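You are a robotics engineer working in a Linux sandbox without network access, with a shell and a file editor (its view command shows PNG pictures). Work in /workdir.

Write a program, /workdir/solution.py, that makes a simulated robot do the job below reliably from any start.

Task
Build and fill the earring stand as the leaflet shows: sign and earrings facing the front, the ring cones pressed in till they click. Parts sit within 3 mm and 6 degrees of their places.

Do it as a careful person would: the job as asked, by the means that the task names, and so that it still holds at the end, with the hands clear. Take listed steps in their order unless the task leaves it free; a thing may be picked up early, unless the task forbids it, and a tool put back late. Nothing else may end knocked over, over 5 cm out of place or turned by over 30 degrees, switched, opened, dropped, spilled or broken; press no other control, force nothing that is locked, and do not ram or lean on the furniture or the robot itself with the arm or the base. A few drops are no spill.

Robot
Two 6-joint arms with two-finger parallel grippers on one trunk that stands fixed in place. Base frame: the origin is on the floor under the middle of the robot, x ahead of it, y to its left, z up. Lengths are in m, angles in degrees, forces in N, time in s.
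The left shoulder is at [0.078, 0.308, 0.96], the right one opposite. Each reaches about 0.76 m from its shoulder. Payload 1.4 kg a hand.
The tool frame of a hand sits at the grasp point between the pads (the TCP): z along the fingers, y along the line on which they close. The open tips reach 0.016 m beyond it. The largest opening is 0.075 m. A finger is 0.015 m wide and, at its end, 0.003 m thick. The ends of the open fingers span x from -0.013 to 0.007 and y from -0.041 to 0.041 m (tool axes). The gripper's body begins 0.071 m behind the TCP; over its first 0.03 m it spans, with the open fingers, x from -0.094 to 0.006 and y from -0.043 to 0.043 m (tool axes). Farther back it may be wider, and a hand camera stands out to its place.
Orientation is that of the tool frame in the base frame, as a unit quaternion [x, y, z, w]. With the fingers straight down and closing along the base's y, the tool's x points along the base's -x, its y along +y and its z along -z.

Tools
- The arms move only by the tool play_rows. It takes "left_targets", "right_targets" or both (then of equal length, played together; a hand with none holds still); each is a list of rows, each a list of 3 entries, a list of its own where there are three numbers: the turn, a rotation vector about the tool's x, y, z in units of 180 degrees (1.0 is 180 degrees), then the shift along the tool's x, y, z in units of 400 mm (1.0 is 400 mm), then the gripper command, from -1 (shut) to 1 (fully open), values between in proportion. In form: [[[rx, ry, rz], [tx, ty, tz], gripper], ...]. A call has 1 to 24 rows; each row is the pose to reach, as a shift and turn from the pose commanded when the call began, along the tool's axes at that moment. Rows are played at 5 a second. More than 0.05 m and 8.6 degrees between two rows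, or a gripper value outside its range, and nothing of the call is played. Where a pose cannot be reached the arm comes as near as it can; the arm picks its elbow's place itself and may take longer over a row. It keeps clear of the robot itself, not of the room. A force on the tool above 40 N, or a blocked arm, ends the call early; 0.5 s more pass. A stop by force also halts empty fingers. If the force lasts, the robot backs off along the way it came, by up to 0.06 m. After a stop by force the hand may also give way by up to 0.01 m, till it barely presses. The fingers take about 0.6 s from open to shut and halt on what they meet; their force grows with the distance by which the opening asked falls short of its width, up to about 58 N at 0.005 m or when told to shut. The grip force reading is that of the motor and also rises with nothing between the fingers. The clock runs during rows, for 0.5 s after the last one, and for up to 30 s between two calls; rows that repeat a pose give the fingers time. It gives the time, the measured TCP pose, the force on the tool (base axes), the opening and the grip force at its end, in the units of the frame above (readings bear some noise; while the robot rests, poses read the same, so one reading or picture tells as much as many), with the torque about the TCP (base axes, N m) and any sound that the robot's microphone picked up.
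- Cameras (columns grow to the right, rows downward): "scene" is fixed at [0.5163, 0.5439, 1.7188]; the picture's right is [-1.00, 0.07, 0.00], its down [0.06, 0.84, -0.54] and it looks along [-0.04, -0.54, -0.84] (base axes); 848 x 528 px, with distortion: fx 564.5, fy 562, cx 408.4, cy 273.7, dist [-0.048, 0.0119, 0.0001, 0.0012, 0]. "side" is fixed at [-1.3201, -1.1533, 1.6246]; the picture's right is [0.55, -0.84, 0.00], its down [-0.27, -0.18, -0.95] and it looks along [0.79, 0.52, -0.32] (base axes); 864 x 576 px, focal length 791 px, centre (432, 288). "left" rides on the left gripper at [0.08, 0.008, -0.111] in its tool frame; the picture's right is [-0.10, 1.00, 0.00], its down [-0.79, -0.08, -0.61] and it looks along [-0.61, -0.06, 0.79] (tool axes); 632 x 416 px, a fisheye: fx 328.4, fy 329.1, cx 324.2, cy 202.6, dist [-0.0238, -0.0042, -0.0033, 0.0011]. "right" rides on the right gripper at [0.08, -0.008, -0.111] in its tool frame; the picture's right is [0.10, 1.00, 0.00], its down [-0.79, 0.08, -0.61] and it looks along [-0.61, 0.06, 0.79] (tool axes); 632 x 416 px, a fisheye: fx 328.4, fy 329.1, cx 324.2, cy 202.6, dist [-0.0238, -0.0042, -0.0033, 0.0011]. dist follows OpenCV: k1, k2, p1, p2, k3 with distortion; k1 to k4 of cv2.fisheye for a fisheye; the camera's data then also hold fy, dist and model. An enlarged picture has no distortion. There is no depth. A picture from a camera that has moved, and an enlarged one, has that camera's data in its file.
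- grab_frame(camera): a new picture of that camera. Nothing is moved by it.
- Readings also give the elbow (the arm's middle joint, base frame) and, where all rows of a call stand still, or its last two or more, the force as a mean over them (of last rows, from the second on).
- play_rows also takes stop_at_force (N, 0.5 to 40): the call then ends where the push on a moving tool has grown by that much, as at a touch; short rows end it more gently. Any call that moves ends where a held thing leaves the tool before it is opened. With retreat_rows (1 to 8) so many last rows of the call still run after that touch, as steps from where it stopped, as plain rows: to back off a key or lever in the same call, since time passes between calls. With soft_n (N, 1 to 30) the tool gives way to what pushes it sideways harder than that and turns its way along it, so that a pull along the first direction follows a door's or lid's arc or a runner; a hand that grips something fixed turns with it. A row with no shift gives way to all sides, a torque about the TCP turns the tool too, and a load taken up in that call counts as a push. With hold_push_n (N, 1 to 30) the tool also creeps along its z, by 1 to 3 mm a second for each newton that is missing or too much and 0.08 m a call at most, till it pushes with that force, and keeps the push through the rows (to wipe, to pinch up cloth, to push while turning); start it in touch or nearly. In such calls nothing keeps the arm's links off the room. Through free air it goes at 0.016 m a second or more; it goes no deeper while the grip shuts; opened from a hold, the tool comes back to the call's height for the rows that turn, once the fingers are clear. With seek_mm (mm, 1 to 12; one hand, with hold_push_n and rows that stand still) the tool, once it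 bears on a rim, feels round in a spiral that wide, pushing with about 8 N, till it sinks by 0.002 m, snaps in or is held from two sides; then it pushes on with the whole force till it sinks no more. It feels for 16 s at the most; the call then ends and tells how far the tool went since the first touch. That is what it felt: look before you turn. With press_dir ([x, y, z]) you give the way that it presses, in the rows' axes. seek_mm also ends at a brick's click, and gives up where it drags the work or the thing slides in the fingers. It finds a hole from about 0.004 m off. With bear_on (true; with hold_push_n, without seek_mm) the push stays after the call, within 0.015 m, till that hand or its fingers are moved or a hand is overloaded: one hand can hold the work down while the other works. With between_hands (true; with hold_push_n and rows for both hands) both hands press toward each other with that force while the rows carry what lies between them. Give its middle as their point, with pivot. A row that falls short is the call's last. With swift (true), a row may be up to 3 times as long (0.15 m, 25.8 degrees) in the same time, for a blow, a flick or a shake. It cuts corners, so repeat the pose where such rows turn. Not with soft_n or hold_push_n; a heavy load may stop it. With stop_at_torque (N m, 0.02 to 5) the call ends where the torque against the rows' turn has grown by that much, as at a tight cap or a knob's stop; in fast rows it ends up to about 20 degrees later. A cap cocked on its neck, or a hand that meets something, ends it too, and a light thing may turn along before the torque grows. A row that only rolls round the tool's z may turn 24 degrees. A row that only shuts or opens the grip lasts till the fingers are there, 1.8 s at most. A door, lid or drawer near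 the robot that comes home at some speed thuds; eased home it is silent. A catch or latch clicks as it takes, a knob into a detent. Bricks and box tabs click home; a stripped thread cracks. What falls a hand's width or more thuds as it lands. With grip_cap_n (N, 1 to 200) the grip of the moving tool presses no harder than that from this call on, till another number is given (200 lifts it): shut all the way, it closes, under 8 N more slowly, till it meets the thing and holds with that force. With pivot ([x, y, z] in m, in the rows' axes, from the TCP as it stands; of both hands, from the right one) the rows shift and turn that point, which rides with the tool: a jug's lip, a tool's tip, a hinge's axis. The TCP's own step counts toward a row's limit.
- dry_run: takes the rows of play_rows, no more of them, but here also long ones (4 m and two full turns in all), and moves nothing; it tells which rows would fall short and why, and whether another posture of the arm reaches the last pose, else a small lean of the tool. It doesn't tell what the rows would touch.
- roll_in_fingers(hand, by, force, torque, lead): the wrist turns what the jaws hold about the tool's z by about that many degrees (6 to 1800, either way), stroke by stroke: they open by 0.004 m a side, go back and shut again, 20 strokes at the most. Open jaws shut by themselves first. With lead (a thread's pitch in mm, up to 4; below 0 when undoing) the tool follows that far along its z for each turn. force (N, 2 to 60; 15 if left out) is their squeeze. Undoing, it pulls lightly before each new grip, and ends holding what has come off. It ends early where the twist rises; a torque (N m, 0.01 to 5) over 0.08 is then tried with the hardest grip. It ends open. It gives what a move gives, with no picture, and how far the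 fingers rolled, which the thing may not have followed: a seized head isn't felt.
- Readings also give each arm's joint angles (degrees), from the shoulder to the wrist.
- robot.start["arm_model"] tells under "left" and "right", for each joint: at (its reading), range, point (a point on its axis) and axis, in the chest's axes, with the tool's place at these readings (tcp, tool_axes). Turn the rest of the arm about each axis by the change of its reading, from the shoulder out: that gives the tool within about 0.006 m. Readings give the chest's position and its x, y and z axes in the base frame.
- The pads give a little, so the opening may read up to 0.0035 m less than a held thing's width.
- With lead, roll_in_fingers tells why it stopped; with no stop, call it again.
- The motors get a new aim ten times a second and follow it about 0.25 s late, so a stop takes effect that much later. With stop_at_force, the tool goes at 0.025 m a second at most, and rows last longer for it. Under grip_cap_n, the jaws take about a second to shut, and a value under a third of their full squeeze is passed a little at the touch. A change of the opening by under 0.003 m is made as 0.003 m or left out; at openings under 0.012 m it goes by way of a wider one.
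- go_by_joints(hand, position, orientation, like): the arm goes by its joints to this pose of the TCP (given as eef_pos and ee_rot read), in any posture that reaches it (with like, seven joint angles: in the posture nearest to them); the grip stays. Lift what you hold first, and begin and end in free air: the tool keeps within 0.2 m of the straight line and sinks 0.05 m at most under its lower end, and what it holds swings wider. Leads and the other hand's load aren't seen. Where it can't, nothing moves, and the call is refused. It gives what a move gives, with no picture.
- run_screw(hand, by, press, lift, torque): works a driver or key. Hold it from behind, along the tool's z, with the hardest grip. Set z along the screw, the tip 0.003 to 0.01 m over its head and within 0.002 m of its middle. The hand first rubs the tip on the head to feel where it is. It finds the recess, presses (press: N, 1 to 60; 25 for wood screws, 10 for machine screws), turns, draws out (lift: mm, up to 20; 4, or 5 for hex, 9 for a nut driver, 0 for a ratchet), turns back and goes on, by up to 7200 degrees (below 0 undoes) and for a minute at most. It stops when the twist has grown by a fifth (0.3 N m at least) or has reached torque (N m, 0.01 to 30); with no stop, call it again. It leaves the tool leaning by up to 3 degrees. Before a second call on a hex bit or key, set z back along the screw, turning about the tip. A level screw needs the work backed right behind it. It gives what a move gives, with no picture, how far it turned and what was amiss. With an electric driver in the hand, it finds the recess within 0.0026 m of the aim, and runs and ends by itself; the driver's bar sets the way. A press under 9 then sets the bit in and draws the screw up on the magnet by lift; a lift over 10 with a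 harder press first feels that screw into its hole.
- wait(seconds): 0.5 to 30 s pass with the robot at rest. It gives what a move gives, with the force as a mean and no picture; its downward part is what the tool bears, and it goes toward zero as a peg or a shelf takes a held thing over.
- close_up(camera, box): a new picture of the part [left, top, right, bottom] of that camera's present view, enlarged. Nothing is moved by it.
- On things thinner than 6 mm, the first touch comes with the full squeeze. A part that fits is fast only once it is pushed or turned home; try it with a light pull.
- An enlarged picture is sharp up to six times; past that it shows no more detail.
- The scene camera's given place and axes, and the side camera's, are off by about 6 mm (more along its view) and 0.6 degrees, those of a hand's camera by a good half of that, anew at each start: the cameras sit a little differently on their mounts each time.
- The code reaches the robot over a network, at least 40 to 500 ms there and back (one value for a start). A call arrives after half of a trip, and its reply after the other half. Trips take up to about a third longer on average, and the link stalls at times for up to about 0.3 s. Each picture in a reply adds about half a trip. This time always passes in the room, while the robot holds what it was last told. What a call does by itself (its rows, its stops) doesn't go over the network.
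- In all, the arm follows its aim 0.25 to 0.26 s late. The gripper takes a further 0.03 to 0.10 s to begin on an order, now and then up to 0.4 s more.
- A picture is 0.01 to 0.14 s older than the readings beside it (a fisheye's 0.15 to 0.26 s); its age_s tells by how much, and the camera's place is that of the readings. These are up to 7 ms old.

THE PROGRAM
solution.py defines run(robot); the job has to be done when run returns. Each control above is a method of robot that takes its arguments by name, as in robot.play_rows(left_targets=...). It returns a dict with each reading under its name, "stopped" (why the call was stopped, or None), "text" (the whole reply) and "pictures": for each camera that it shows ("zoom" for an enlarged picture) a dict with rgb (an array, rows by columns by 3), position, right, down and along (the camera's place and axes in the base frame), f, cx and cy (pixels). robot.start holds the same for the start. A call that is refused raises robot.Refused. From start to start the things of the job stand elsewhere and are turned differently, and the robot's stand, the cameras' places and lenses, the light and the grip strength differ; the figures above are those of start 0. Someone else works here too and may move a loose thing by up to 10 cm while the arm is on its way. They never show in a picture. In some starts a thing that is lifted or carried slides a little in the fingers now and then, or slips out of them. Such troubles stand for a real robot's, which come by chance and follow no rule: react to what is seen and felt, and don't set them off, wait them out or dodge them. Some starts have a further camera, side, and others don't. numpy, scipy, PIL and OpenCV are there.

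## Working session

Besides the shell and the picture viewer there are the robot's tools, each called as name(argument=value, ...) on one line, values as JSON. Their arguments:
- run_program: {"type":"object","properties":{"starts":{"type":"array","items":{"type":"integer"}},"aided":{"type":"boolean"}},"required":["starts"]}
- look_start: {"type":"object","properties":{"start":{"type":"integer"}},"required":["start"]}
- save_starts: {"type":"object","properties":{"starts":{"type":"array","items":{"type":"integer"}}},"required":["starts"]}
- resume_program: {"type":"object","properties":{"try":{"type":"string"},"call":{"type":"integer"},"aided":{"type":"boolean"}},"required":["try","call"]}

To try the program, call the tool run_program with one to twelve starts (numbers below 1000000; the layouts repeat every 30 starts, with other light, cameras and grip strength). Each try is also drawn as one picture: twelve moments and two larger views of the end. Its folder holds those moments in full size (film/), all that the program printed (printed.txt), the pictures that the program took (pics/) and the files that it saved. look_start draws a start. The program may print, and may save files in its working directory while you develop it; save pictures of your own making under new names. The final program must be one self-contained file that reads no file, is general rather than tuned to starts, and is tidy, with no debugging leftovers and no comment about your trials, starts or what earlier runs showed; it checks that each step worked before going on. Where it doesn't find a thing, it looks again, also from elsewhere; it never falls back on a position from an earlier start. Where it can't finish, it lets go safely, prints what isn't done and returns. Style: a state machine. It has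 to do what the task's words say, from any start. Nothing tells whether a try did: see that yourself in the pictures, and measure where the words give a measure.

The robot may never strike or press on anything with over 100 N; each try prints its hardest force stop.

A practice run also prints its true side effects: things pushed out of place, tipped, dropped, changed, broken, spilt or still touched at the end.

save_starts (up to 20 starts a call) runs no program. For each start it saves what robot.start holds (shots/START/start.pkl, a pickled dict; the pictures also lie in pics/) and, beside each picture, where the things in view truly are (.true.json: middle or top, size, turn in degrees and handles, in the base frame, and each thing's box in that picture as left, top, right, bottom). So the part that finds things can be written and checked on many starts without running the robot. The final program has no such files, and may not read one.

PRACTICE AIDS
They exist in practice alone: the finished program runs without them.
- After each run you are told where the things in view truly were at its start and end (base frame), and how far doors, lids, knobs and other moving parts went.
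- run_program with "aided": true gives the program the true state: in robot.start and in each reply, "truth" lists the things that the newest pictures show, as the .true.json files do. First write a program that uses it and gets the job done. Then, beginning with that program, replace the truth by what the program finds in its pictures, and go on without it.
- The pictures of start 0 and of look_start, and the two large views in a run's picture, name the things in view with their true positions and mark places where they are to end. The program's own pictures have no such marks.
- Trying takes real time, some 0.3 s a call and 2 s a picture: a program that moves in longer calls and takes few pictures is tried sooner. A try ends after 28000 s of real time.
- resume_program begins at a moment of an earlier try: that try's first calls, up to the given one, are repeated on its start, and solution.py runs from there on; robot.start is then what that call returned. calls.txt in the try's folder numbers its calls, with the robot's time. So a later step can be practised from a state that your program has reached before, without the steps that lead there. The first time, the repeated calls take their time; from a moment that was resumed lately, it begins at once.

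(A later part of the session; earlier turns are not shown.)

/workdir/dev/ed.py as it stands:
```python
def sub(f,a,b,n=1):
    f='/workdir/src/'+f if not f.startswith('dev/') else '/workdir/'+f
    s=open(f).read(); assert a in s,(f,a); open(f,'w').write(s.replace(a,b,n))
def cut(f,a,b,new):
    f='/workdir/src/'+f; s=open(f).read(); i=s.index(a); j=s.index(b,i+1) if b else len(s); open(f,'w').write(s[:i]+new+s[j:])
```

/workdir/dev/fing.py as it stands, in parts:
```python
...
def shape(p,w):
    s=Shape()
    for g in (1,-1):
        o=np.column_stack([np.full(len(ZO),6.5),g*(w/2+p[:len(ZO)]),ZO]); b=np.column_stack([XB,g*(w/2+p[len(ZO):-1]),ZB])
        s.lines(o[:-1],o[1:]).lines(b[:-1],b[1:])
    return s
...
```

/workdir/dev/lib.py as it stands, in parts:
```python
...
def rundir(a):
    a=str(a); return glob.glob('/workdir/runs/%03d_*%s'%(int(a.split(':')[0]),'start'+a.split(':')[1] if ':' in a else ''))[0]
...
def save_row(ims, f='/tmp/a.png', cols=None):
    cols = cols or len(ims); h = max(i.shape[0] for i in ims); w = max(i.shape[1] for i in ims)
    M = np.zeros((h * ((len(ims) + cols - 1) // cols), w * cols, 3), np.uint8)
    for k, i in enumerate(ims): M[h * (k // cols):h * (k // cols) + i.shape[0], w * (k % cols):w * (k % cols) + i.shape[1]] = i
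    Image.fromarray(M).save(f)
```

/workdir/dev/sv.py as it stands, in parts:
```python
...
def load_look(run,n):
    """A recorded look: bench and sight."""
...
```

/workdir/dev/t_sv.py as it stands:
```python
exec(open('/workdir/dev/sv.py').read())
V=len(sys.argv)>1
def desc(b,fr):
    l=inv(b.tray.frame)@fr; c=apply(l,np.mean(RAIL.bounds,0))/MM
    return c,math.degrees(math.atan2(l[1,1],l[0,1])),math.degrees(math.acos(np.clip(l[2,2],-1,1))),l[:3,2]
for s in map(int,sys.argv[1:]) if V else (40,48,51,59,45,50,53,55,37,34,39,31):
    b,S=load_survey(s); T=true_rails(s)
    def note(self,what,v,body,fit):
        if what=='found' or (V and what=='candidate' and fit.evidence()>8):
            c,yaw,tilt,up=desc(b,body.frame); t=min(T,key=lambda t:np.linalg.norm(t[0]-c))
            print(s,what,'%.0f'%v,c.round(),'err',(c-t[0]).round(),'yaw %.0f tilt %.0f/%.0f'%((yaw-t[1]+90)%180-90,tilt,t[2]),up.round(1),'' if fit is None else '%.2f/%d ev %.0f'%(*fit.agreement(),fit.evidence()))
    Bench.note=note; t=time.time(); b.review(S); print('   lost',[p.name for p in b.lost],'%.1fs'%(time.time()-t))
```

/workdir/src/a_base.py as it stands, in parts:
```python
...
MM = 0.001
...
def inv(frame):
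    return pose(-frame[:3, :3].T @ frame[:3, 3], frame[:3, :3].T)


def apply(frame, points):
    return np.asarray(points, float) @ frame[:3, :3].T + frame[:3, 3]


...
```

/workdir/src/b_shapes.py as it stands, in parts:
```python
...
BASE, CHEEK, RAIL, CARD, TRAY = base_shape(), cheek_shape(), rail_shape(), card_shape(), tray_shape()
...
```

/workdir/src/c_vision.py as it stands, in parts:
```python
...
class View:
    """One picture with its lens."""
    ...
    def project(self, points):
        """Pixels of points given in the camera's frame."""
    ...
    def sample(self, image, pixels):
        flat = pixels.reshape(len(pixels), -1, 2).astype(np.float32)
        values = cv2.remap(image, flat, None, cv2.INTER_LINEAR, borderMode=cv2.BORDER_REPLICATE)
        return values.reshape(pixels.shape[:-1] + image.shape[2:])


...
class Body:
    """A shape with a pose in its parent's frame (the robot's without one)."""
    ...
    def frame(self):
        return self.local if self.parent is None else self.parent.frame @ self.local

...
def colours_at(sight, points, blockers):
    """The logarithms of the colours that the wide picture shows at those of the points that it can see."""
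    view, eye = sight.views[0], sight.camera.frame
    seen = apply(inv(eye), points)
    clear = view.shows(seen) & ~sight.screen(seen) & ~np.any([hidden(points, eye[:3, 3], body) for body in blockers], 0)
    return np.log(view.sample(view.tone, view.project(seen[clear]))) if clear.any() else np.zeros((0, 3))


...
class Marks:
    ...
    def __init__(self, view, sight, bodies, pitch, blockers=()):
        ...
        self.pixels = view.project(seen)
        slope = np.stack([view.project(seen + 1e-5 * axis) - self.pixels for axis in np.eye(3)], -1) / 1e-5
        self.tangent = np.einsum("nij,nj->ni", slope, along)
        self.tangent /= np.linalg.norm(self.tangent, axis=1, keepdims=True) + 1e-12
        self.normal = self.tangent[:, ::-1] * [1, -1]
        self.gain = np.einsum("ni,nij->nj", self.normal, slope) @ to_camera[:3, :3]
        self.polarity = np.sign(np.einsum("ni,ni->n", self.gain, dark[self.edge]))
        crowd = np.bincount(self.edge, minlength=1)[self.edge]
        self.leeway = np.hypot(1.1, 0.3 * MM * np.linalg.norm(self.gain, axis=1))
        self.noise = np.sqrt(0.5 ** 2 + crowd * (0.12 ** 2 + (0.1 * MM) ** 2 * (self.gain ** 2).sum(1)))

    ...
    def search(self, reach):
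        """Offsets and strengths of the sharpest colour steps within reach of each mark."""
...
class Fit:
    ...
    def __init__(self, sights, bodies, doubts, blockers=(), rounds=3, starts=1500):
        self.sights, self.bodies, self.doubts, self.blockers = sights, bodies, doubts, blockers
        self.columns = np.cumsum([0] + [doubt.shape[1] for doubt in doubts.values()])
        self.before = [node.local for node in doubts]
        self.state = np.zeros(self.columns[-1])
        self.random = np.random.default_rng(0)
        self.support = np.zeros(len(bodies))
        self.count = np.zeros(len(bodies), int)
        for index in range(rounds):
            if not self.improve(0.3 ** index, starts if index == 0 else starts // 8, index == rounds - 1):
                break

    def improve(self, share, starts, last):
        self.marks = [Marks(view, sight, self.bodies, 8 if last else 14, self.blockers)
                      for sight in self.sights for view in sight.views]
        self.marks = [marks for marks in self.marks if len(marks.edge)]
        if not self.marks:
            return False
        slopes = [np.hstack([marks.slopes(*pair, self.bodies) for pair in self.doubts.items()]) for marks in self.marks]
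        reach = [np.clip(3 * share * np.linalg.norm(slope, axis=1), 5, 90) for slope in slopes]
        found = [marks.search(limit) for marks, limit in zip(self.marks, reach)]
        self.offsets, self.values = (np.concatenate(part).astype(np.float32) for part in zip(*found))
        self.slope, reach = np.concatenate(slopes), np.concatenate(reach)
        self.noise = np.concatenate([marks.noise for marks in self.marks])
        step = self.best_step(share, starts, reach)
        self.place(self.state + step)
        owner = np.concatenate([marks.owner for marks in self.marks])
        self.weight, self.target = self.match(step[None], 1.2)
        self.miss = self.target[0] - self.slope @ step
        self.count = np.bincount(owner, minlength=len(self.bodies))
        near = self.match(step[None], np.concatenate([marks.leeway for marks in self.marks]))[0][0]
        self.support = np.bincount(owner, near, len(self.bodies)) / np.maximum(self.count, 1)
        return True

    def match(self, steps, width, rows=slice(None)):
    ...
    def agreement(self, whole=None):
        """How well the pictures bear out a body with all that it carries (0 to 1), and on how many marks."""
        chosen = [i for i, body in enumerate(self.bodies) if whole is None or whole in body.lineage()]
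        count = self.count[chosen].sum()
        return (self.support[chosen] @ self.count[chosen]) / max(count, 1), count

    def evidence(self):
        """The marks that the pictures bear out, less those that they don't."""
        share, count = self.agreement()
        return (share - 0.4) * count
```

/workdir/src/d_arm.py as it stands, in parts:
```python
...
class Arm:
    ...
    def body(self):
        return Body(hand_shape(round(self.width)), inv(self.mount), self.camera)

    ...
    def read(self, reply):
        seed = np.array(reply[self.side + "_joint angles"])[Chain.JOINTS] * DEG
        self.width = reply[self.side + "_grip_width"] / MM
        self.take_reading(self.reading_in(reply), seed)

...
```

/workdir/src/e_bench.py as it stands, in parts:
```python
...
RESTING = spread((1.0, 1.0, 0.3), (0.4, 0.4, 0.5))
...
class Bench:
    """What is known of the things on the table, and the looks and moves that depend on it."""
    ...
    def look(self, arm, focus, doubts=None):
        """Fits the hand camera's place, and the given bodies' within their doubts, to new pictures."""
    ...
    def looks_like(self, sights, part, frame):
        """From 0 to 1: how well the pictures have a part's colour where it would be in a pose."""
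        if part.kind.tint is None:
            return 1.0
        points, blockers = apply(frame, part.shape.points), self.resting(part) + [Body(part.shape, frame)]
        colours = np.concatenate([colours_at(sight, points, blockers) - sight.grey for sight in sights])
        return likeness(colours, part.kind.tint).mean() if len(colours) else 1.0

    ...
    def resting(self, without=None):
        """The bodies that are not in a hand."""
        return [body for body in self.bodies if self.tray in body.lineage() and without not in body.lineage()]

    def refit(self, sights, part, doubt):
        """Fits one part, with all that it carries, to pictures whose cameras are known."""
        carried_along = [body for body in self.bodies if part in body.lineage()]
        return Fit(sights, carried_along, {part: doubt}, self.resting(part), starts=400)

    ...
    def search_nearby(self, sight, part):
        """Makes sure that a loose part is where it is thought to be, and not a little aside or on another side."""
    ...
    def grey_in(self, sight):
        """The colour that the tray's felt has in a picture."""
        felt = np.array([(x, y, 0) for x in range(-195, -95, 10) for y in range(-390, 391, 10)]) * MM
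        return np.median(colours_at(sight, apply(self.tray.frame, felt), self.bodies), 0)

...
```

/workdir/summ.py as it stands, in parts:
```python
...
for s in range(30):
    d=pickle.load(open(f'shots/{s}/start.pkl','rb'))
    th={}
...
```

```bash
cd /workdir; cat dev/lib.py; cat dev/show.py; cat dev/calls.py; grep -v -E '~cand|~review' runs/025_start59/log.txt | head -40
```

```text
for f in open('/workdir/dev/core').read().split(): exec(open('/workdir/'+f).read())
import pickle,sys,glob,json,os,time
from PIL import Image
np.set_printoptions(precision=2,suppress=True,linewidth=220)
def reading(r,s): return pose(r[s+'_eef_pos'],Rotation.from_quat(r[s+'_ee_rot']).as_matrix())
def rundir(a):
    a=str(a); return glob.glob('/workdir/runs/%03d_*%s'%(int(a.split(':')[0]),'start'+a.split(':')[1] if ':' in a else ''))[0]
def load_pic(f):
    c = json.load(open(f.replace('.png', '.json'))); c = {k: (np.array(v) if isinstance(v, list) else v) for k, v in c.items()}
    c['rgb'] = np.array(Image.open(f).convert('RGB')); return c
def save_row(ims, f='/tmp/a.png', cols=None):
    cols = cols or len(ims); h = max(i.shape[0] for i in ims); w = max(i.shape[1] for i in ims)
    M = np.zeros((h * ((len(ims) + cols - 1) // cols), w * cols, 3), np.uint8)
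    for k, i in enumerate(ims): M[h * (k // cols):h * (k // cols) + i.shape[0], w * (k % cols):w * (k % cols) + i.shape[1]] = i
    Image.fromarray(M).save(f)
import sys,glob
from PIL import Image
d=glob.glob('/workdir/runs/%03d_*%s'%(int(sys.argv[1].split(':')[0]),'start'+sys.argv[1].split(':')[1] if ':' in sys.argv[1] else ''))[0]
sc=float(sys.argv[2]); ims=[Image.open(f'{d}/look{int(n):03d}.jpg') for n in sys.argv[3:]]
ims=[i.resize((int(i.width*sc),int(i.height*sc)),Image.LANCZOS) for i in ims]
w=max(i.width for i in ims);h=max(i.height for i in ims); cols=max(1,1600//w)
M=Image.new('RGB',(w*min(cols,len(ims)),h*((len(ims)+cols-1)//cols)))
for k,i in enumerate(ims): M.paste(i,(w*(k%cols),h*(k//cols)))
M.save('/tmp/a.png')
exec(open('/workdir/dev/lib.py').read())
log=pickle.load(open(rundir(sys.argv[1])+'/log.pkl','rb')); a,b=int(sys.argv[2]),int(sys.argv[3]); st=log[0][2]
cmd={s:reading(st,s) for s in ('left','right')}
for i,(n,kw,r) in enumerate(log):
    for s in cmd:
        if n=='play_rows' and s+'_targets' in kw:
            row=kw[s+'_targets'][-1]; cmd[s]=cmd[s]@pose(np.array(row[1])*.4,rot(np.array(row[0])*math.pi))
            if a<=i<=b: print(i,s[0],len(kw[s+'_targets']),'read',reading(r,s)[:3,3]/MM,'cmd-read',difference(cmd[s],reading(r,s))/([MM]*3+[DEG]*3),'F',r[s+'_contact_force'],'w %.1f'%(r[s+'_grip_width']*1000),r['stopped'] or '',[l for l in r['text'].split('\n') if 'sound' in l.lower() or 'reach' in l or 'heard' in l] or '')
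            if r['stopped']: cmd[s]=reading(r,s)
[5]      look001 l 0.65/626 cam 11.0 3.4  0.2s
[9]      look002 r 0.67/552 cam 6.5 3.6  0.1s
[11]      look003 r 0.65/717 cam 7.7 0.6  0.1s
[13]      look004 r 0.66/533 cam 9.7 0.8  0.1s
[16]      look005 l 0.67/670 cam 4.4 0.8  0.2s
[18]      look006 l 0.70/557 cam 6.2 0.6  0.2s
[18]       ~found rail 117.71 [377.   4. 761.] [-0. -1.  0.] 
[18]       ~found rail 94.49 [370. 269. 761.] [ 0. -0.  0.] 
[18]       ~found rail 40.27 [ 438. -421.  745.] [-71.  66.  73.] 
[18]    ===== plan rail right [ 0.98 -0.17 -0.  ] [380.   0. 939.] [-12. -70.  11.]
[22]      look007 r 0.63/897 cam 3.9 0.5 rail 0.74/148 moved 0.7 0.5 0.6s
[22]    TROUBLE the rail lies otherwise than it did [0. 0. 0.] [0. 0. 0.]
[22]    ===== plan rail right [ 0.98  0.17 -0.  ] [376.2   0.  939.7] [-12. -70.  11.]
[25]      look008 r 0.58/727 cam 4.7 0.4 rail 0.55/206 moved 2.2 2.5 0.7s
[28]      look009 r 0.38/791 cam 2.1 0.9 rail 0.15/407 moved 6.1 3.9 0.9s
[28]    TROUBLE the rail is not where it was [0. 0. 0.] [0. 0. 0.]
[32]      look010 r 0.68/830 cam 1.7 0.4  0.2s
[34]      look011 r 0.66/568 cam 0.8 0.1  0.1s
[37]      look012 l 0.70/846 cam 0.7 0.1  0.1s
[39]      look013 l 0.73/680 cam 0.7 0.2  0.2s
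[39]       ~found rail 30.97 [319.   3. 767.] [ -1. 175.   3.] 
```

```bash
cd /workdir; cat > dev/t_like.py <<'E'
exec(open('/workdir/dev/sv.py').read())
import re
for run in ('25:59','25:51','25:50','25:53','23:36','22:31','22:35','22:38'):
    d=rundir(run); grey={}
    for l in open(d+'/log.txt'):
        m=re.search(r'look(\d+) (\w) (\S+) cam \S+ \S+ (.*)',l)
        if not m: continue
        n=int(m[1]); 
        if n>70: break
        if n<=6 or m[4].startswith('rail'):
            try: b,s=load_look(run,n)
            except Exception as e: print(run,n,'ERR',e); continue
            if n<=6: grey[m[2]]=b.grey_in(s); continue
            s=s._replace(grey=grey[m[2]])
            eye=s.camera.frame; tool=eye[:3,3]+eye[:3,2]*0.16
            r=min(b.rails,key=lambda r: np.linalg.norm(r.frame[:3,3]-tool) if r not in b.lost else 9)
            c=colours_at(s,apply(r.frame,r.shape.points),b.resting(r)+[Body(r.shape,r.frame)])-s.grey
            med=np.median(c,0)
            print(run,n,m[2],m[4][:24],'like %.2f'%b.looks_like([s],r,r.frame),len(c),np.r_[med[0]-med[1],med[2]-med[1],med.mean()],'z %.0f'%(r.frame[2,3]/MM))
E
python3 dev/t_like.py 2>&1 | awk 'NR<=90'
```

```text
25:59 7 r rail 0.74/148 moved 0.7  like 0.80 75 [ 0.29 -0.29 -0.15] z 745
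25:59 8 r rail 0.55/206 moved 2.2  like 0.78 78 [ 0.29 -0.3  -0.04] z 746
25:59 9 r rail 0.15/407 moved 6.1  like 0.34 116 [ 0.23 -0.39  0.27] z 748
25:51 7 r rail 0.75/401 moved 0.8  like 0.88 157 [ 0.25 -0.31 -0.19] z 748
25:51 8 r rail 0.74/407 moved 0.3  like 0.83 115 [ 0.23 -0.25 -0.01] z 747
25:51 9 r rail 0.81/76 moved 1.1 1 like 0.73 41 [ 0.25 -0.26  0.01] z 773
25:51 13 l rail 0.85/222 moved 2.0  like 0.69 22 [ 0.13 -0.15  0.1 ] z 930
25:51 14 l rail 0.82/73 moved 0.2 0 like 0.64 31 [ 0.15 -0.23  0.28] z 804
25:51 15 l rail 0.84/73 moved 0.2 0 like 0.47 39 [ 0.04 -0.05  0.1 ] z 763
25:51 16 l rail 0.83/282 moved 1.7  like 0.57 41 [ 0.12 -0.14 -0.11] z 752
25:50 7 r rail 0.84/306 moved 0.6  like 0.78 79 [ 0.25 -0.21 -0.03] z 751
25:50 8 r rail 0.83/373 moved 0.2  like 0.76 87 [ 0.25 -0.21 -0.01] z 751
25:50 9 r rail 0.59/493 moved 1.1  like 0.82 93 [ 0.24 -0.2  -0.14] z 752
25:50 10 r rail 0.75/384 moved 1.2  like 0.84 78 [ 0.27 -0.31 -0.06] z 746
25:50 11 r rail 0.78/492 moved 3.6  like 0.79 138 [ 0.28 -0.29  0.02] z 749
25:50 12 r rail 0.82/384 moved 2.1  like 0.80 76 [ 0.24 -0.21 -0.07] z 750
25:50 13 r rail 0.81/327 moved 1.7  like 0.63 26 [ 0.25 -0.3   0.11] z 772
25:50 14 r rail 0.82/109 moved 2.1  like 0.58 42 [ 0.16 -0.15  0.08] z 799
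25:50 15 r rail 0.82/109 moved 0.2  like 0.88 77 [ 0.2  -0.18 -0.11] z 759
25:50 16 r rail 0.83/379 moved 0.7  like 0.88 37 [ 0.16 -0.15 -0.04] z 751
25:53 7 r rail 0.76/295 moved 0.5  like 0.87 70 [ 0.21 -0.19 -0.  ] z 748
25:53 8 r rail 0.77/469 moved 0.3  like 0.95 140 [ 0.21 -0.25 -0.02] z 748
25:53 9 r rail 0.79/473 moved 0.5  like 0.96 156 [ 0.21 -0.25 -0.03] z 748
25:53 10 r rail 0.83/355 moved 1.1  like 0.83 54 [ 0.24 -0.33  0.08] z 773
25:53 11 r rail 0.82/116 moved 0.2  like 0.53 62 [ 0.13 -0.09  0.19] z 804
25:53 12 r rail 0.82/116 moved 0.1  like 0.80 112 [ 0.15 -0.17 -0.05] z 759
25:53 13 r rail 0.85/486 moved 1.1  like 0.79 137 [ 0.18 -0.13  0.08] z 752
23:36 7 l rail 0.78/302 moved 1.1  like 0.80 29 [ 0.12 -0.13  0.06] z 752
23:36 8 l rail 0.79/365 moved 0.3  like 0.82 56 [ 0.12 -0.11 -0.05] z 752
23:36 9 l rail 0.76/304 moved 1.2  like 0.72 70 [ 0.11 -0.13  0.14] z 775
23:36 10 l rail 0.75/99 moved 0.1 0 like 0.68 19 [ 0.08 -0.05 -0.2 ] z 802
23:36 11 l rail 0.76/99 moved 0.0 0 like 0.80 36 [ 0.14 -0.15 -0.08] z 760
23:36 12 l rail 0.79/380 moved 0.8  like 0.77 64 [ 0.11 -0.13 -0.12] z 751
23:36 35 l rail 0.81/304 moved 0.3  like 0.89 93 [ 0.13 -0.13 -0.19] z 751
23:36 36 l rail 0.82/372 moved 0.4  like 0.89 39 [ 0.15 -0.12 -0.3 ] z 751
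23:36 37 l rail 0.80/372 moved 0.4  like 0.93 83 [ 0.16 -0.13 -0.24] z 751
23:36 38 l rail 0.80/268 moved 1.0  like 0.82 16 [ 0.12 -0.1  -0.23] z 775
23:36 39 l rail 0.82/233 moved 0.2  like 0.69 20 [ 0.18 -0.24  0.03] z 896
23:36 40 l rail 0.82/266 moved 0.1  like 0.75 51 [ 0.19 -0.19  0.09] z 852
23:36 41 l rail 0.82/263 moved 0.3  like 0.39 17 [ 0.38 -0.33  0.21] z 838
23:36 43 r rail 0.84/277 moved 0.3  like 0.99 102 [ 0.19 -0.18 -0.33] z 751
23:36 44 r rail 0.83/291 moved 0.3  like 0.78 23 [ 0.11 -0.18 -0.09] z 751
23:36 45 r rail 0.82/310 moved 0.6  like 0.91 67 [ 0.27 -0.24 -0.13] z 778
23:36 46 r rail 0.87/284 moved 0.2  like 0.67 64 [ 0.28 -0.22  0.05] z 867
23:36 47 r rail 0.87/301 moved 0.2  like 0.57 74 [ 0.27 -0.29 -0.1 ] z 824
23:36 48 r rail 0.87/287 moved 0.1  like 0.53 49 [ 0.29 -0.38  0.03] z 828
23:36 49 r rail 0.86/308 moved 0.1  like 0.49 50 [ 0.28 -0.34 -0.03] z 810
23:36 51 r rail 0.04/293 moved 1.3  like 0.10 32 [ 0.   -0.01 -0.07] z 751
23:36 56 l rail 0.71/260 moved 1.0  like 0.90 21 [ 0.18 -0.15 -0.12] z 755
23:36 57 l rail 0.79/290 moved 0.1  like 0.90 38 [ 0.18 -0.15 -0.27] z 750
23:36 58 l rail 0.80/364 moved 0.3  like 0.92 71 [ 0.15 -0.14 -0.12] z 750
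23:36 59 l rail 0.81/368 moved 0.1  like 0.92 89 [ 0.17 -0.15 -0.22] z 750
23:36 60 l rail 0.82/308 moved 0.8  like 0.92 18 [ 0.2  -0.23 -0.06] z 776
23:36 61 l rail 0.81/282 moved 0.2  like 0.59 27 [ 0.2 -0.2  0.1] z 843
23:36 62 l rail 0.81/286 moved 0.1  like 0.57 14 [ 0.34 -0.33 -0.  ] z 798
23:36 63 l rail 0.81/282 moved 0.1  like 0.76 27 [ 0.1  -0.16  0.12] z 800
23:36 64 l rail 0.79/306 moved 0.1  like 0.87 71 [ 0.14 -0.17 -0.12] z 782
22:31 1 ERR [Errno 2] No such file or directory: '/workdir/runs/022_start31/look001.pkl'
22:31 2 ERR [Errno 2] No such file or directory: '/workdir/runs/022_start31/look002.pkl'
22:31 3 ERR [Errno 2] No such file or directory: '/workdir/runs/022_start31/look003.pkl'
22:31 4 ERR [Errno 2] No such file or directory: '/workdir/runs/022_start31/look004.pkl'
22:31 5 ERR [Errno 2] No such file or directory: '/workdir/runs/022_start31/look005.pkl'
22:31 6 ERR [Errno 2] No such file or directory: '/workdir/runs/022_start31/look006.pkl'
22:31 7 ERR [Errno 2] No such file or directory: '/workdir/runs/022_start31/look007.pkl'
22:31 8 ERR [Errno 2] No such file or directory: '/workdir/runs/022_start31/look008.pkl'
22:31 9 ERR [Errno 2] No such file or directory: '/workdir/runs/022_start31/look009.pkl'
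22:31 10 ERR [Errno 2] No such file or directory: '/workdir/runs/022_start31/look010.pkl'
22:31 11 ERR [Errno 2] No such file or directory: '/workdir/runs/022_start31/look011.pkl'
22:31 12 ERR [Errno 2] No such file or directory: '/workdir/runs/022_start31/look012.pkl'
22:31 13 ERR [Errno 2] No such file or directory: '/workdir/runs/022_start31/look013.pkl'
22:31 14 ERR [Errno 2] No such file or directory: '/workdir/runs/022_start31/look014.pkl'
22:31 15 ERR [Errno 2] No such file or directory: '/workdir/runs/022_start31/look015.pkl'
22:31 16 ERR [Errno 2] No such file or directory: '/workdir/runs/022_start31/look016.pkl'
22:31 38 ERR [Errno 2] No such file or directory: '/workdir/runs/022_start31/look038.pkl'
22:31 39 ERR [Errno 2] No such file or directory: '/workdir/runs/022_start31/look039.pkl'
22:31 40 ERR [Errno 2] No such file or directory: '/workdir/runs/022_start31/look040.pkl'
22:31 41 ERR [Errno 2] No such file or directory: '/workdir/runs/022_start31/look041.pkl'
22:31 42 ERR [Errno 2] No such file or directory: '/workdir/runs/022_start31/look042.pkl'
22:31 43 ERR [Errno 2] No such file or directory: '/workdir/runs/022_start31/look043.pkl'
22:31 44 ERR [Errno 2] No such file or directory: '/workdir/runs/022_start31/look044.pkl'
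22:31 45 ERR [Errno 2] No such file or directory: '/workdir/runs/022_start31/look045.pkl'
22:31 46 ERR [Errno 2] No such file or directory: '/workdir/runs/022_start31/look046.pkl'
22:31 47 ERR [Errno 2] No such file or directory: '/workdir/runs/022_start31/look047.pkl'
22:31 48 ERR [Errno 2] No such file or directory: '/workdir/runs/022_start31/look048.pkl'
22:31 49 ERR [Errno 2] No such file or directory: '/workdir/runs/022_start31/look049.pkl'
22:31 50 ERR [Errno 2] No such file or directory: '/workdir/runs/022_start31/look050.pkl'
22:31 51 ERR [Errno 2] No such file or directory: '/workdir/runs/022_start31/look051.pkl'
22:31 52 ERR [Errno 2] No such file or directory: '/workdir/runs/022_start31/look052.pkl'
22:31 53 ERR [Errno 2] No such file or directory: '/workdir/runs/022_start31/look053.pkl'
22:31 54 ERR [Errno 2] No such file or directory: '/workdir/runs/022_start31/look054.pkl'
```

```bash
cd /workdir; python3 dev/show.py 25:59 0.62 7 8 9
```

```text
(no output)
```

View /tmp/a.png

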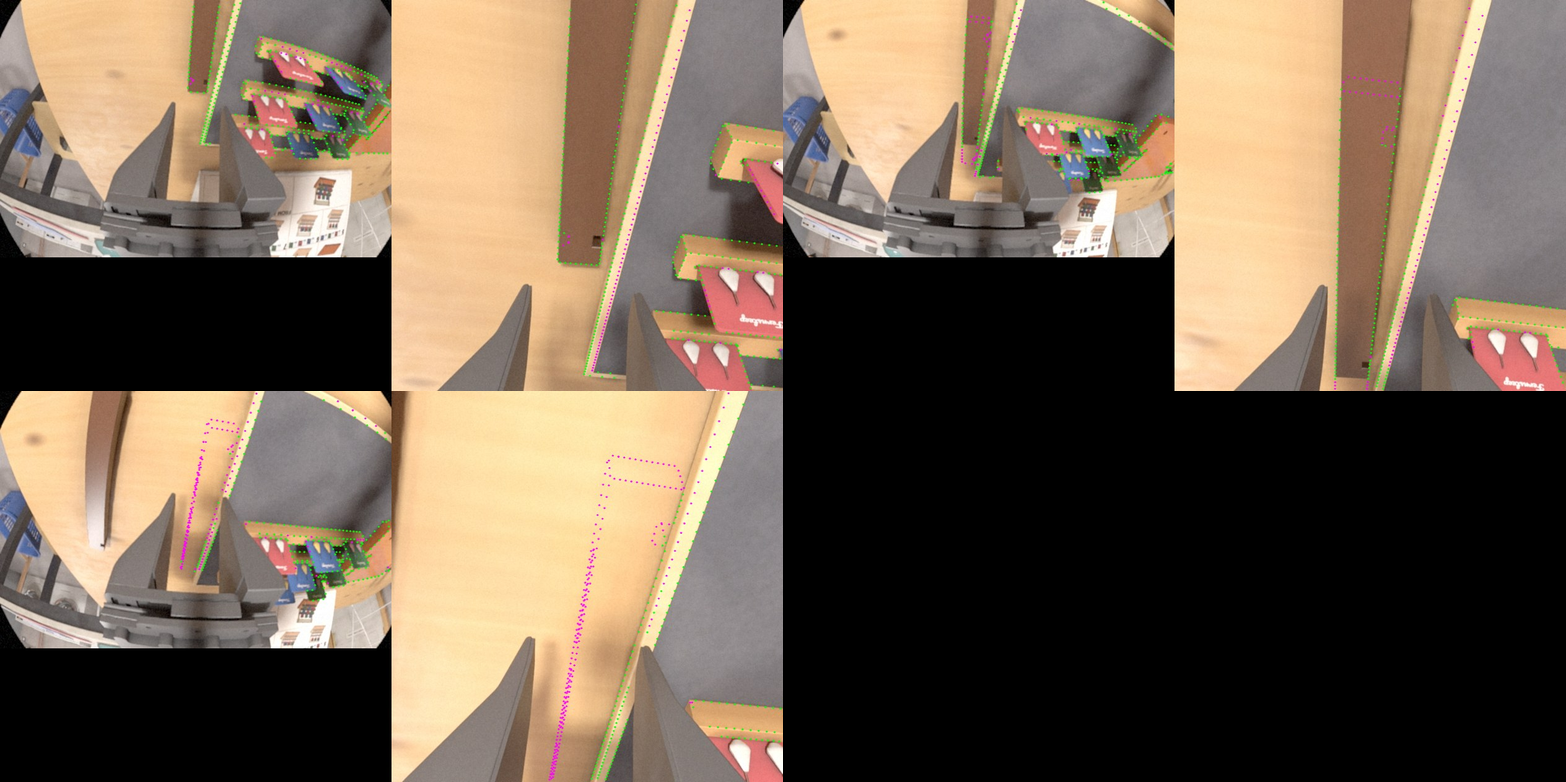

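```bash
cd /workdir; cat > dev/t_near.py <<'E'
exec(open('/workdir/dev/sv.py').read())
run='25:59'
b,s=load_look(run,4); grey=b.grey_in(s)
def note(self,what,v,body,fit):
    print('  ',what,'%.2f'%v,(apply(body.frame,np.mean(RAIL.bounds,0))/MM).round(),body.frame[:3,2].round(1),'' if fit is None else '%.2f/%d ev %.0f'%(*fit.agreement(),fit.evidence()))
Bench.note=note
for n in (7,8,9):
    b,s=load_look(run,n); s=s._replace(grey=grey)
    r=min((r for r in b.rails if r not in b.lost),key=lambda r:r.frame[1,3])
    note(b,'look %d'%n,b.looks_like([s],r,r.frame),r,b.refit([s],r,RESTING))
    try: b.search_nearby(s,r)
    except Trouble as e: print(e)
log=pickle.load(open(rundir(run)+'/log.pkl','rb'))
for i,(n,kw,r) in enumerate(log):
    if 'truth' in r and 17<i<34: print(i,n,r['t'],[(np.round(t['centre'],3),t['yaw']) for t in r['truth'] if 'rail' in t['name'] and t['centre'][1]<-0.3])
E
python3 dev/t_near.py
```

```text
   look 7 0.80 [ 438. -421.  745.] [-0.1  1.   0. ] 0.74/148 ev 50
   candidate 0.78 [ 425. -425.  759.] [-0. -0.  1.] 0.49/275 ev 25
   candidate 0.48 [ 420. -425.  786.] [-0.1 -0.   1. ] 0.41/244 ev 2
   candidate 0.79 [ 428. -422.  746.] [-0.1  1.   0. ] 0.74/195 ev 67
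   candidate 0.82 [ 428. -422.  748.] [-0.1  1.   0. ] 0.75/196 ev 68
   candidate 0.76 [ 438. -421.  747.] [ 0.1 -1.  -0. ] 0.80/146 ev 59
   candidate 0.76 [ 438. -421.  748.] [ 0.1 -1.  -0. ] 0.80/146 ev 59
   candidate 0.73 [ 441. -424.  754.] [-0.  0. -1.] 0.56/243 ev 40
   candidate 0.44 [ 435. -424.  788.] [ 0.1  0.  -1. ] 0.53/284 ev 38
the rail lies otherwise than it did
   look 8 0.78 [ 489. -417.  746.] [ 0.1 -1.  -0. ] 0.54/208 ev 30
   candidate 0.60 [ 459. -420.  789.] [ 0. -0.  1.] 0.41/312 ev 3
   candidate 0.69 [ 463. -419.  791.] [-0.  -0.1  1. ] 0.40/303 ev 1
   candidate 0.69 [ 454. -419.  756.] [-0.1  1.  -0. ] 0.64/207 ev 49
   candidate 0.75 [ 456. -420.  756.] [-0.1  1.  -0.1] 0.69/307 ev 88
   candidate 0.71 [ 455. -419.  756.] [ 0.1 -1.   0. ] 0.64/205 ev 49
   candidate 0.65 [ 458. -419.  755.] [ 0.1 -1.  -0.1] 0.60/308 ev 61
   candidate 0.82 [ 426. -423.  767.] [-0.  0. -1.] 0.48/222 ev 17
   candidate 0.67 [ 412. -423.  790.] [ 0. -0. -1.] 0.69/210 ev 61
the rail lies otherwise than it did
   look 9 0.34 [ 486. -411.  748.] [ 0. -1. -0.] 0.15/405 ev -100
   candidate 0.50 [ 432. -502.  764.] [-0.  0.  1.] 0.34/178 ev -11
   candidate 0.10 [ 452. -508.  739.] [0.  0.1 1. ] 0.41/131 ev 1
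   candidate 0.36 [ 437. -506.  766.] [0.2 1.  0. ] 0.45/176 ev 10
   candidate 0.39 [ 427. -499.  778.] [ 0.2  1.  -0.2] 0.50/247 ev 24
   candidate 0.44 [ 457. -520.  744.] [-0.2 -1.  -0. ] 0.67/100 ev 27
   candidate 0.50 [ 459. -521.  742.] [-0.2 -1.  -0. ] 0.69/100 ev 29
   candidate 0.35 [ 406. -494.  782.] [ 0.   0.1 -1. ] 0.66/132 ev 34
   candidate 0.52 [ 412. -499.  775.] [-0.1 -0.1 -1. ] 0.69/113 ev 33Traceback (most recent call last):
  File "/workdir/dev/t_near.py", line 15, in <module>
    if 'truth' in r and 17<i<34: print(i,n,r['t'],[(np.round(t['centre'],3),t['yaw']) for t in r['truth'] if 'rail' in t['name'] and t['centre'][1]<-0.3])
                                           ~^^^^^
KeyError: 't'
```

```bash
cd /workdir; cp -r src old/src_026; python3 - <<'E'
exec(open('/workdir/dev/ed.py').read())
sub('c_vision.py',"""        self.leeway = np.hypot""","""        self.say = np.sqrt(12 / (4 + crowd))
        self.leeway = np.hypot""")
sub('c_vision.py',"""        self.count = np.zeros(len(bodies), int)
        for index""","""        self.count = np.zeros(len(bodies), int)
        self.evidence = 0.0
        for index""")
sub('c_vision.py',"""np.maximum(self.count, 1)
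        return True""","""np.maximum(self.count, 1)
        self.evidence = (near - 0.4) @ np.concatenate([marks.say for marks in self.marks])
        return True""")
cut('c_vision.py','''

    def evidence(self):''',None,'\n')
import re
for f in ('src/e_bench.py','src/dev.py','dev/t_sv.py','dev/t_near.py'):
    s=open(f).read(); open(f,'w').write(s.replace('.evidence()','.evidence'))
sub('dev/t_near.py',"r['t'],","")
E
tail -5 src/c_vision.py; python3 dev/t_near.py; python3 dev/t_sv.py | cut -c1-90
```

```text
    def agreement(self, whole=None):
        """How well the pictures bear out a body with all that it carries (0 to 1), and on how many marks."""
        chosen = [i for i, body in enumerate(self.bodies) if whole is None or whole in body.lineage()]
        count = self.count[chosen].sum()
        return (self.support[chosen] @ self.count[chosen]) / max(count, 1), count
   look 7 0.80 [ 438. -421.  745.] [-0.1  1.   0. ] 0.74/148 ev 33
   candidate 0.78 [ 425. -425.  759.] [-0. -0.  1.] 0.49/275 ev 17
   candidate 0.48 [ 420. -425.  786.] [-0.1 -0.   1. ] 0.41/244 ev -9
   candidate 0.79 [ 428. -422.  746.] [-0.1  1.   0. ] 0.74/195 ev 46
   candidate 0.82 [ 428. -422.  748.] [-0.1  1.   0. ] 0.75/196 ev 47
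   candidate 0.76 [ 438. -421.  747.] [ 0.1 -1.  -0. ] 0.80/146 ev 42
   candidate 0.76 [ 438. -421.  748.] [ 0.1 -1.  -0. ] 0.80/146 ev 42
   candidate 0.73 [ 441. -424.  754.] [-0.  0. -1.] 0.56/243 ev 20
   candidate 0.44 [ 435. -424.  788.] [ 0.1  0.  -1. ] 0.53/284 ev 7
the rail lies otherwise than it did
   look 8 0.78 [ 489. -417.  746.] [ 0.1 -1.  -0. ] 0.54/208 ev 8
   candidate 0.60 [ 459. -420.  789.] [ 0. -0.  1.] 0.41/312 ev -16
   candidate 0.69 [ 463. -419.  791.] [-0.  -0.1  1. ] 0.40/303 ev -16
   candidate 0.69 [ 454. -419.  756.] [-0.1  1.  -0. ] 0.64/207 ev 19
   candidate 0.75 [ 456. -420.  756.] [-0.1  1.  -0.1] 0.69/307 ev 37
   candidate 0.71 [ 455. -419.  756.] [ 0.1 -1.   0. ] 0.64/205 ev 19
   candidate 0.65 [ 458. -419.  755.] [ 0.1 -1.  -0.1] 0.60/308 ev 22
   candidate 0.82 [ 426. -423.  767.] [-0.  0. -1.] 0.48/222 ev 7
   candidate 0.67 [ 412. -423.  790.] [ 0. -0. -1.] 0.69/210 ev 24
the rail lies otherwise than it did
   look 9 0.34 [ 486. -411.  748.] [ 0. -1. -0.] 0.15/405 ev -79
   candidate 0.50 [ 432. -502.  764.] [-0.  0.  1.] 0.34/178 ev -14
   candidate 0.10 [ 452. -508.  739.] [0.  0.1 1. ] 0.41/131 ev 1
   candidate 0.36 [ 437. -506.  766.] [0.2 1.  0. ] 0.45/176 ev -3
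   candidate 0.39 [ 427. -499.  778.] [ 0.2  1.  -0.2] 0.50/247 ev 15
   candidate 0.44 [ 457. -520.  744.] [-0.2 -1.  -0. ] 0.67/100 ev 15
   candidate 0.50 [ 459. -521.  742.] [-0.2 -1.  -0. ] 0.69/100 ev 19
   candidate 0.35 [ 406. -494.  782.] [ 0.   0.1 -1. ] 0.66/132 ev 17
   candidate 0.52 [ 412. -499.  775.] [-0.1 -0.1 -1. ] 0.69/113 ev 17
18 grab_frame [(array([ 0.43, -0.42,  0.75]), 4.0)]
19 play_rows [(array([ 0.43, -0.42,  0.75]), 4.0)]
20 play_rows [(array([ 0.43, -0.42,  0.75]), 4.0)]
21 grab_frame [(array([ 0.43, -0.42,  0.75]), 4.0)]
22 close_up [(array([ 0.43, -0.42,  0.75]), 4.0)]
23 play_rows [(array([ 0.43, -0.42,  0.75]), 4.0)]
24 grab_frame [(array([ 0.43, -0.42,  0.75]), 4.0)]
25 close_up [(array([ 0.43, -0.42,  0.75]), 4.0)]
26 play_rows [(array([ 0.44, -0.52,  0.75]), -13.0)]
27 grab_frame [(array([ 0.44, -0.52,  0.75]), -13.0)]
28 close_up [(array([ 0.44, -0.52,  0.75]), -13.0)]
29 play_rows [(array([ 0.44, -0.52,  0.75]), -13.0)]
30 play_rows [(array([ 0.44, -0.52,  0.75]), -13.0)]
31 play_rows [(array([ 0.44, -0.52,  0.75]), -13.0)]
32 grab_frame [(array([ 0.44, -0.52,  0.75]), -13.0)]
33 play_rows [(array([ 0.44, -0.52,  0.75]), -13.0)]
40 found 98 [-142. -265.    9.] err [ 0.  0. -2.] yaw 0 tilt 1/0 [-0. -0.  1.] 
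40 found 80 [-175.  -34.   10.] err [-0.  0. -1.] yaw -0 tilt 1/0 [-0.  0.  1.] 
40 found 66 [-233.  252.   -6.] err [-0.  0. -2.] yaw -0 tilt 91/90 [-1.  0. -0.] 
   lost [] 14.3s
48 found 114 [-175.  -59.   10.] err [-0.  0. -1.] yaw -0 tilt 1/0 [-0. -0.  1.] 
48 found 101 [-157.  265.   10.] err [ 0.  0. -1.] yaw 0 tilt 0/0 [-0. -0.  1.] 
48 found 36 [   5. -435.   -6.] err [ 0. -1. -2.] yaw -0 tilt 90/90 [ 0.2  1.  -0. ] 
   lost [] 14.9s
51 found 130 [-152.    0.   10.] err [-0.  0. -1.] yaw -0 tilt 1/0 [-0.  0.  1.] 
51 found 100 [-157.  265.   10.] err [-0.  0. -1.] yaw 0 tilt 0/0 [-0. -0.  1.] 
51 found 63 [-122. -426.   -5.] err [-0. -0. -1.] yaw -0 tilt 91/90 [ 0.1 -1.  -0. ] 
   lost [] 15.6s
59 found 110 [-152.    0.   10.] err [ 0.  0. -1.] yaw -0 tilt 1/0 [-0.  0.  1.] 
59 found 90 [-157.  265.   10.] err [ 0.  0. -1.] yaw 0 tilt 1/0 [-0. -0.  1.] 
59 found 58 [ -94. -426.   -6.] err [-0. -1. -2.] yaw -1 tilt 91/90 [ 0.1 -1.  -0. ] 
   lost [] 14.6s
45 found 115 [-152.    0.   11.] err [-0.  0. -0.] yaw -0 tilt 1/0 [-0. -0.  1.] 
45 found 87 [-157.  265.   10.] err [ 0.  0. -1.] yaw -0 tilt 0/0 [-0. -0.  1.] 
45 found 56 [-101. -414.    9.] err [-0.  0. -1.] yaw -0 tilt 6/5 [-0.  -0.1  1. ] 
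   lost [] 14.4s
50 found 85 [-156.  266.    9.] err [ 1.  1. -2.] yaw -0 tilt 1/0 [-0. -0.  1.] 
50 found 83 [-173.  -49.   10.] err [ 0.  1. -1.] yaw 0 tilt 1/0 [-0.  0.  1.] 
50 found 48 [ -97. -402.   10.] err [-0. -0. -1.] yaw 0 tilt 6/6 [-0.  -0.1  1. ] 
   lost [] 15.0s
53 found 122 [-157. -117.   10.] err [-0.  0. -1.] yaw 0 tilt 1/0 [-0.  0.  1.] 
53 found 113 [-138.  182.    9.] err [ 0.  0. -2.] yaw 0 tilt 1/0 [-0.  0.  1.] 
53 found 64 [ -88. -413.    7.] err [-1.  1.  0.] yaw -0 tilt 18/18 [ 0.  -0.3  0.9] 
   lost [] 14.9s
55 found 125 [-152.    0.   10.] err [ 0.  0. -1.] yaw -0 tilt 1/0 [-0. -0.  1.] 
55 found 98 [-157.  265.   10.] err [ 0.  0. -1.] yaw -0 tilt 1/0 [-0. -0.  1.] 
55 found 49 [ -50. -415.    7.] err [ 0. -0. -0.] yaw 0 tilt 16/15 [-0.  -0.3  1. ] 
   lost [] 14.8s
37 found 114 [-152.    0.   10.] err [-0.  0. -1.] yaw -0 tilt 0/0 [-0. -0.  1.] 
37 found 96 [-113. -324.   10.] err [-0.  0. -1.] yaw -0 tilt 1/0 [-0.  0.  1.] 
37 found 29 [ 14. 394.  10.] err [-1. -0. -1.] yaw 0 tilt 1/0 [ 0. -0.  1.] 
   lost [] 15.7s
34 found 122 [-152.    0.   10.] err [-0.  0. -1.] yaw -0 tilt 1/0 [-0.  0.  1.] 
34 found 98 [-148. -287.   10.] err [-0.  0. -1.] yaw 0 tilt 1/0 [-0.  0.  1.] 
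34 found 61 [-202.  294.   10.] err [ 0.  1. -1.] yaw 0 tilt 0/0 [ 0. -0.  1.] 
   lost [] 15.6s
39 found 128 [-152.    0.   10.] err [-0.  0. -1.] yaw 0 tilt 1/0 [-0. -0.  1.] 
39 found 81 [-182.  300.   12.] err [-0. -0.  1.] yaw -0 tilt 1/0 [-0. -0.  1.] 
39 found 54 [ -27. -433.   -2.] err [-0. -1. -1.] yaw 0 tilt 0/0 [ 0. -0.  1.] 
   lost [] 14.7s
31 found 121 [-152.    0.   10.] err [-0.  0. -1.] yaw -0 tilt 1/0 [-0.  0.  1.] 
31 found 97 [-199.    7.   10.] err [ 0.  0. -1.] yaw -0 tilt 3/0 [-0.1  0.   1. ] 
31 found 95 [-142. -265.   10.] err [-0.  0. -1.] yaw -0 tilt 1/0 [-0. -0.  1.] 
   lost [] 15.2s
```

```bash
cd /workdir; ls shots | wc -l; ls shots/0 shots/0/pics; python3 - <<'E'
import json
d=json.load(open('/workdir/shots/0/pics/000_scene.true.json'))
for t in (d if isinstance(d,list) else d.get('things',d)): print(t)
E
```

```text
30
shots/0:
pics
start.pkl

shots/0/pics:
000_left.json
000_left.png
000_left.true.json
000_right.json
000_right.png
000_right.true.json
000_scene.json
000_scene.png
000_scene.true.json
000_side.json
000_side.png
000_side.true.json
{'name': 'stepped cheek', 'centre': [0.538, 0.14, 0.843], 'size': [0.006, 0.14, 0.179], 'yaw': -90.0, 'tilt': 0, 'foot_top_z': [0.754, 0.933], 'box': [332, 334, 420, 378]}
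{'name': 'stepped cheek', 'centre': [0.538, 0.195, 0.843], 'size': [0.006, 0.14, 0.179], 'yaw': -90.0, 'tilt': 0, 'foot_top_z': [0.754, 0.933], 'box': [332, 366, 422, 409]}
{'name': 'slotted card rail', 'centre': [0.37, 0.215, 0.763], 'size': [0.226, 0.016, 0.022], 'yaw': -90.0, 'tilt': 0, 'foot_top_z': [0.752, 0.774], 'box': [466, 348, 494, 477]}
{'name': 'slotted card rail', 'centre': [0.375, -0.05, 0.763], 'size': [0.226, 0.016, 0.022], 'yaw': -90.0, 'tilt': 0, 'foot_top_z': [0.752, 0.774], 'box': [448, 235, 469, 335]}
{'name': 'slotted card rail', 'centre': [0.385, -0.315, 0.763], 'size': [0.226, 0.016, 0.022], 'yaw': -90.0, 'tilt': 0, 'foot_top_z': [0.752, 0.774], 'box': [431, 146, 448, 227]}
{'name': 'earring sign', 'centre': [0.525, 0.305, 0.777], 'size': [0.23, 0.005, 0.042], 'yaw': 0.0, 'tilt': 0, 'foot_top_z': [0.756, 0.798], 'box': [322, 455, 464, 475]}
{'name': 'red earring card', 'centre': [0.472, -0.389, 0.783], 'size': [0.044, 0.006, 0.056], 'yaw': -90.0, 'tilt': 1, 'foot_top_z': [0.755, 0.811], 'box': [397, 142, 401, 169]}
{'name': 'blue earring card', 'centre': [0.472, -0.317, 0.783], 'size': [0.044, 0.006, 0.056], 'yaw': -90.0, 'tilt': 1, 'foot_top_z': [0.755, 0.811], 'box': [399, 165, 402, 192]}
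{'name': 'green earring card', 'centre': [0.472, -0.245, 0.783], 'size': [0.044, 0.006, 0.056], 'yaw': -90.0, 'tilt': 1, 'foot_top_z': [0.755, 0.811], 'box': [401, 189, 405, 217]}
{'name': 'green earring card', 'centre': [0.527, -0.245, 0.783], 'size': [0.044, 0.006, 0.056], 'yaw': -90.0, 'tilt': 1, 'foot_top_z': [0.755, 0.811], 'box': [375, 191, 380, 219]}
{'name': 'red earring card', 'centre': [0.527, -0.389, 0.783], 'size': [0.044, 0.006, 0.056], 'yaw': -90.0, 'tilt': 1, 'foot_top_z': [0.755, 0.811], 'box': [373, 143, 376, 170]}
{'name': 'blue earring card', 'centre': [0.527, -0.317, 0.783], 'size': [0.044, 0.006, 0.056], 'yaw': -90.0, 'tilt': 1, 'foot_top_z': [0.755, 0.811], 'box': [374, 166, 378, 191]}
{'name': 'blue earring card', 'centre': [0.582, -0.317, 0.783], 'size': [0.044, 0.006, 0.056], 'yaw': -90.0, 'tilt': 1, 'foot_top_z': [0.755, 0.811], 'box': [349, 167, 354, 195]}
{'name': 'green earring card', 'centre': [0.582, -0.245, 0.783], 'size': [0.044, 0.006, 0.056], 'yaw': -90.0, 'tilt': 1, 'foot_top_z': [0.755, 0.811], 'box': [349, 192, 354, 221]}
{'name': 'red earring card', 'centre': [0.582, -0.389, 0.783], 'size': [0.044, 0.006, 0.056], 'yaw': -90.0, 'tilt': 1, 'foot_top_z': [0.755, 0.811], 'box': [348, 144, 353, 172]}
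{'name': 'ring cone', 'centre': [0.505, 0.25, 0.787], 'size': [0.026, 0.026, 0.061], 'yaw': -90.0, 'tilt': 0, 'foot_top_z': [0.757, 0.818], 'box': [395, 422, 411, 441]}
```

View /workdir/runs/023_start36/film.png

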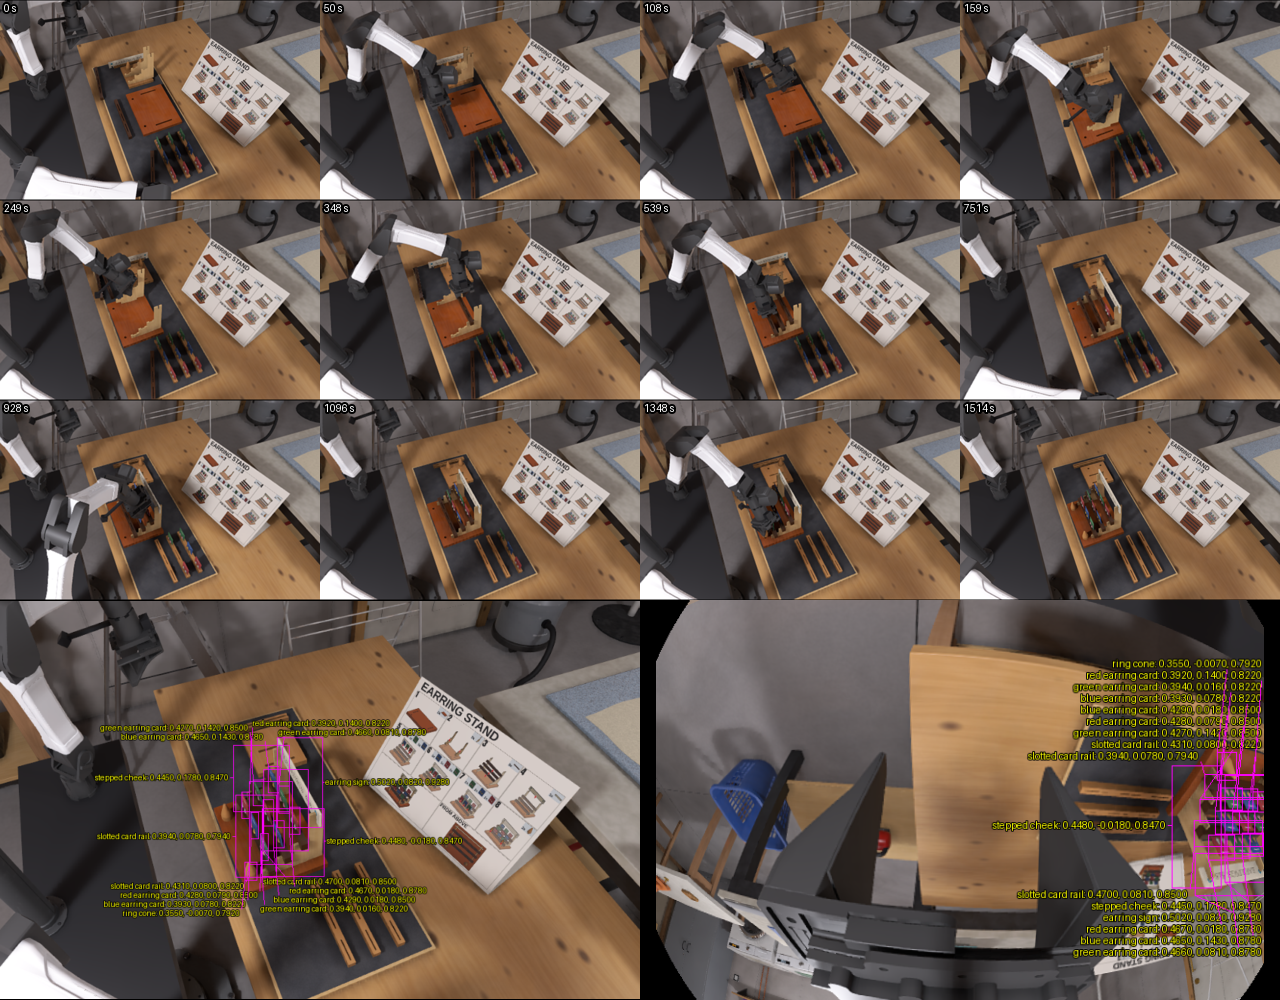

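```bash
cd /workdir; cat > dev/t_leaf.py <<'E'
exec(open('/workdir/dev/lib.py').read())
ims=[]
for s in range(30):
    st=pickle.load(open(f'shots/{s}/start.pkl','rb'))
    T={}
    for f in glob.glob(f'/workdir/shots/{s}/pics/*.true.json'):
        d=json.load(open(f))
        for t in (d if isinstance(d,list) else d.get('things',d)): T[t['name']]=t
    o=np.array(T['earring sign']['centre'])+[0.002,-0.355,0]; o[2]=0.752
    v=View(st['pictures']['scene'])
    u,w=np.meshgrid(np.linspace(0.25,-0.25,260),np.linspace(0.36,0.0,190))
    P=o+np.stack([0.175+w*0.5,u,w*0.866],-1)
    px=v.project(apply(inv(v.frame),P))
    im=v.sample(v.rgb,px); im=np.clip(im/np.percentile(im,90,axis=(0,1))*235,0,255).astype(np.uint8)
    cv2.putText(im,str(s),(2,14),0,0.5,(255,0,0),1); ims.append(im)
save_row(ims,cols=6)
E
python3 dev/t_leaf.py
```

```text
(no output)
```

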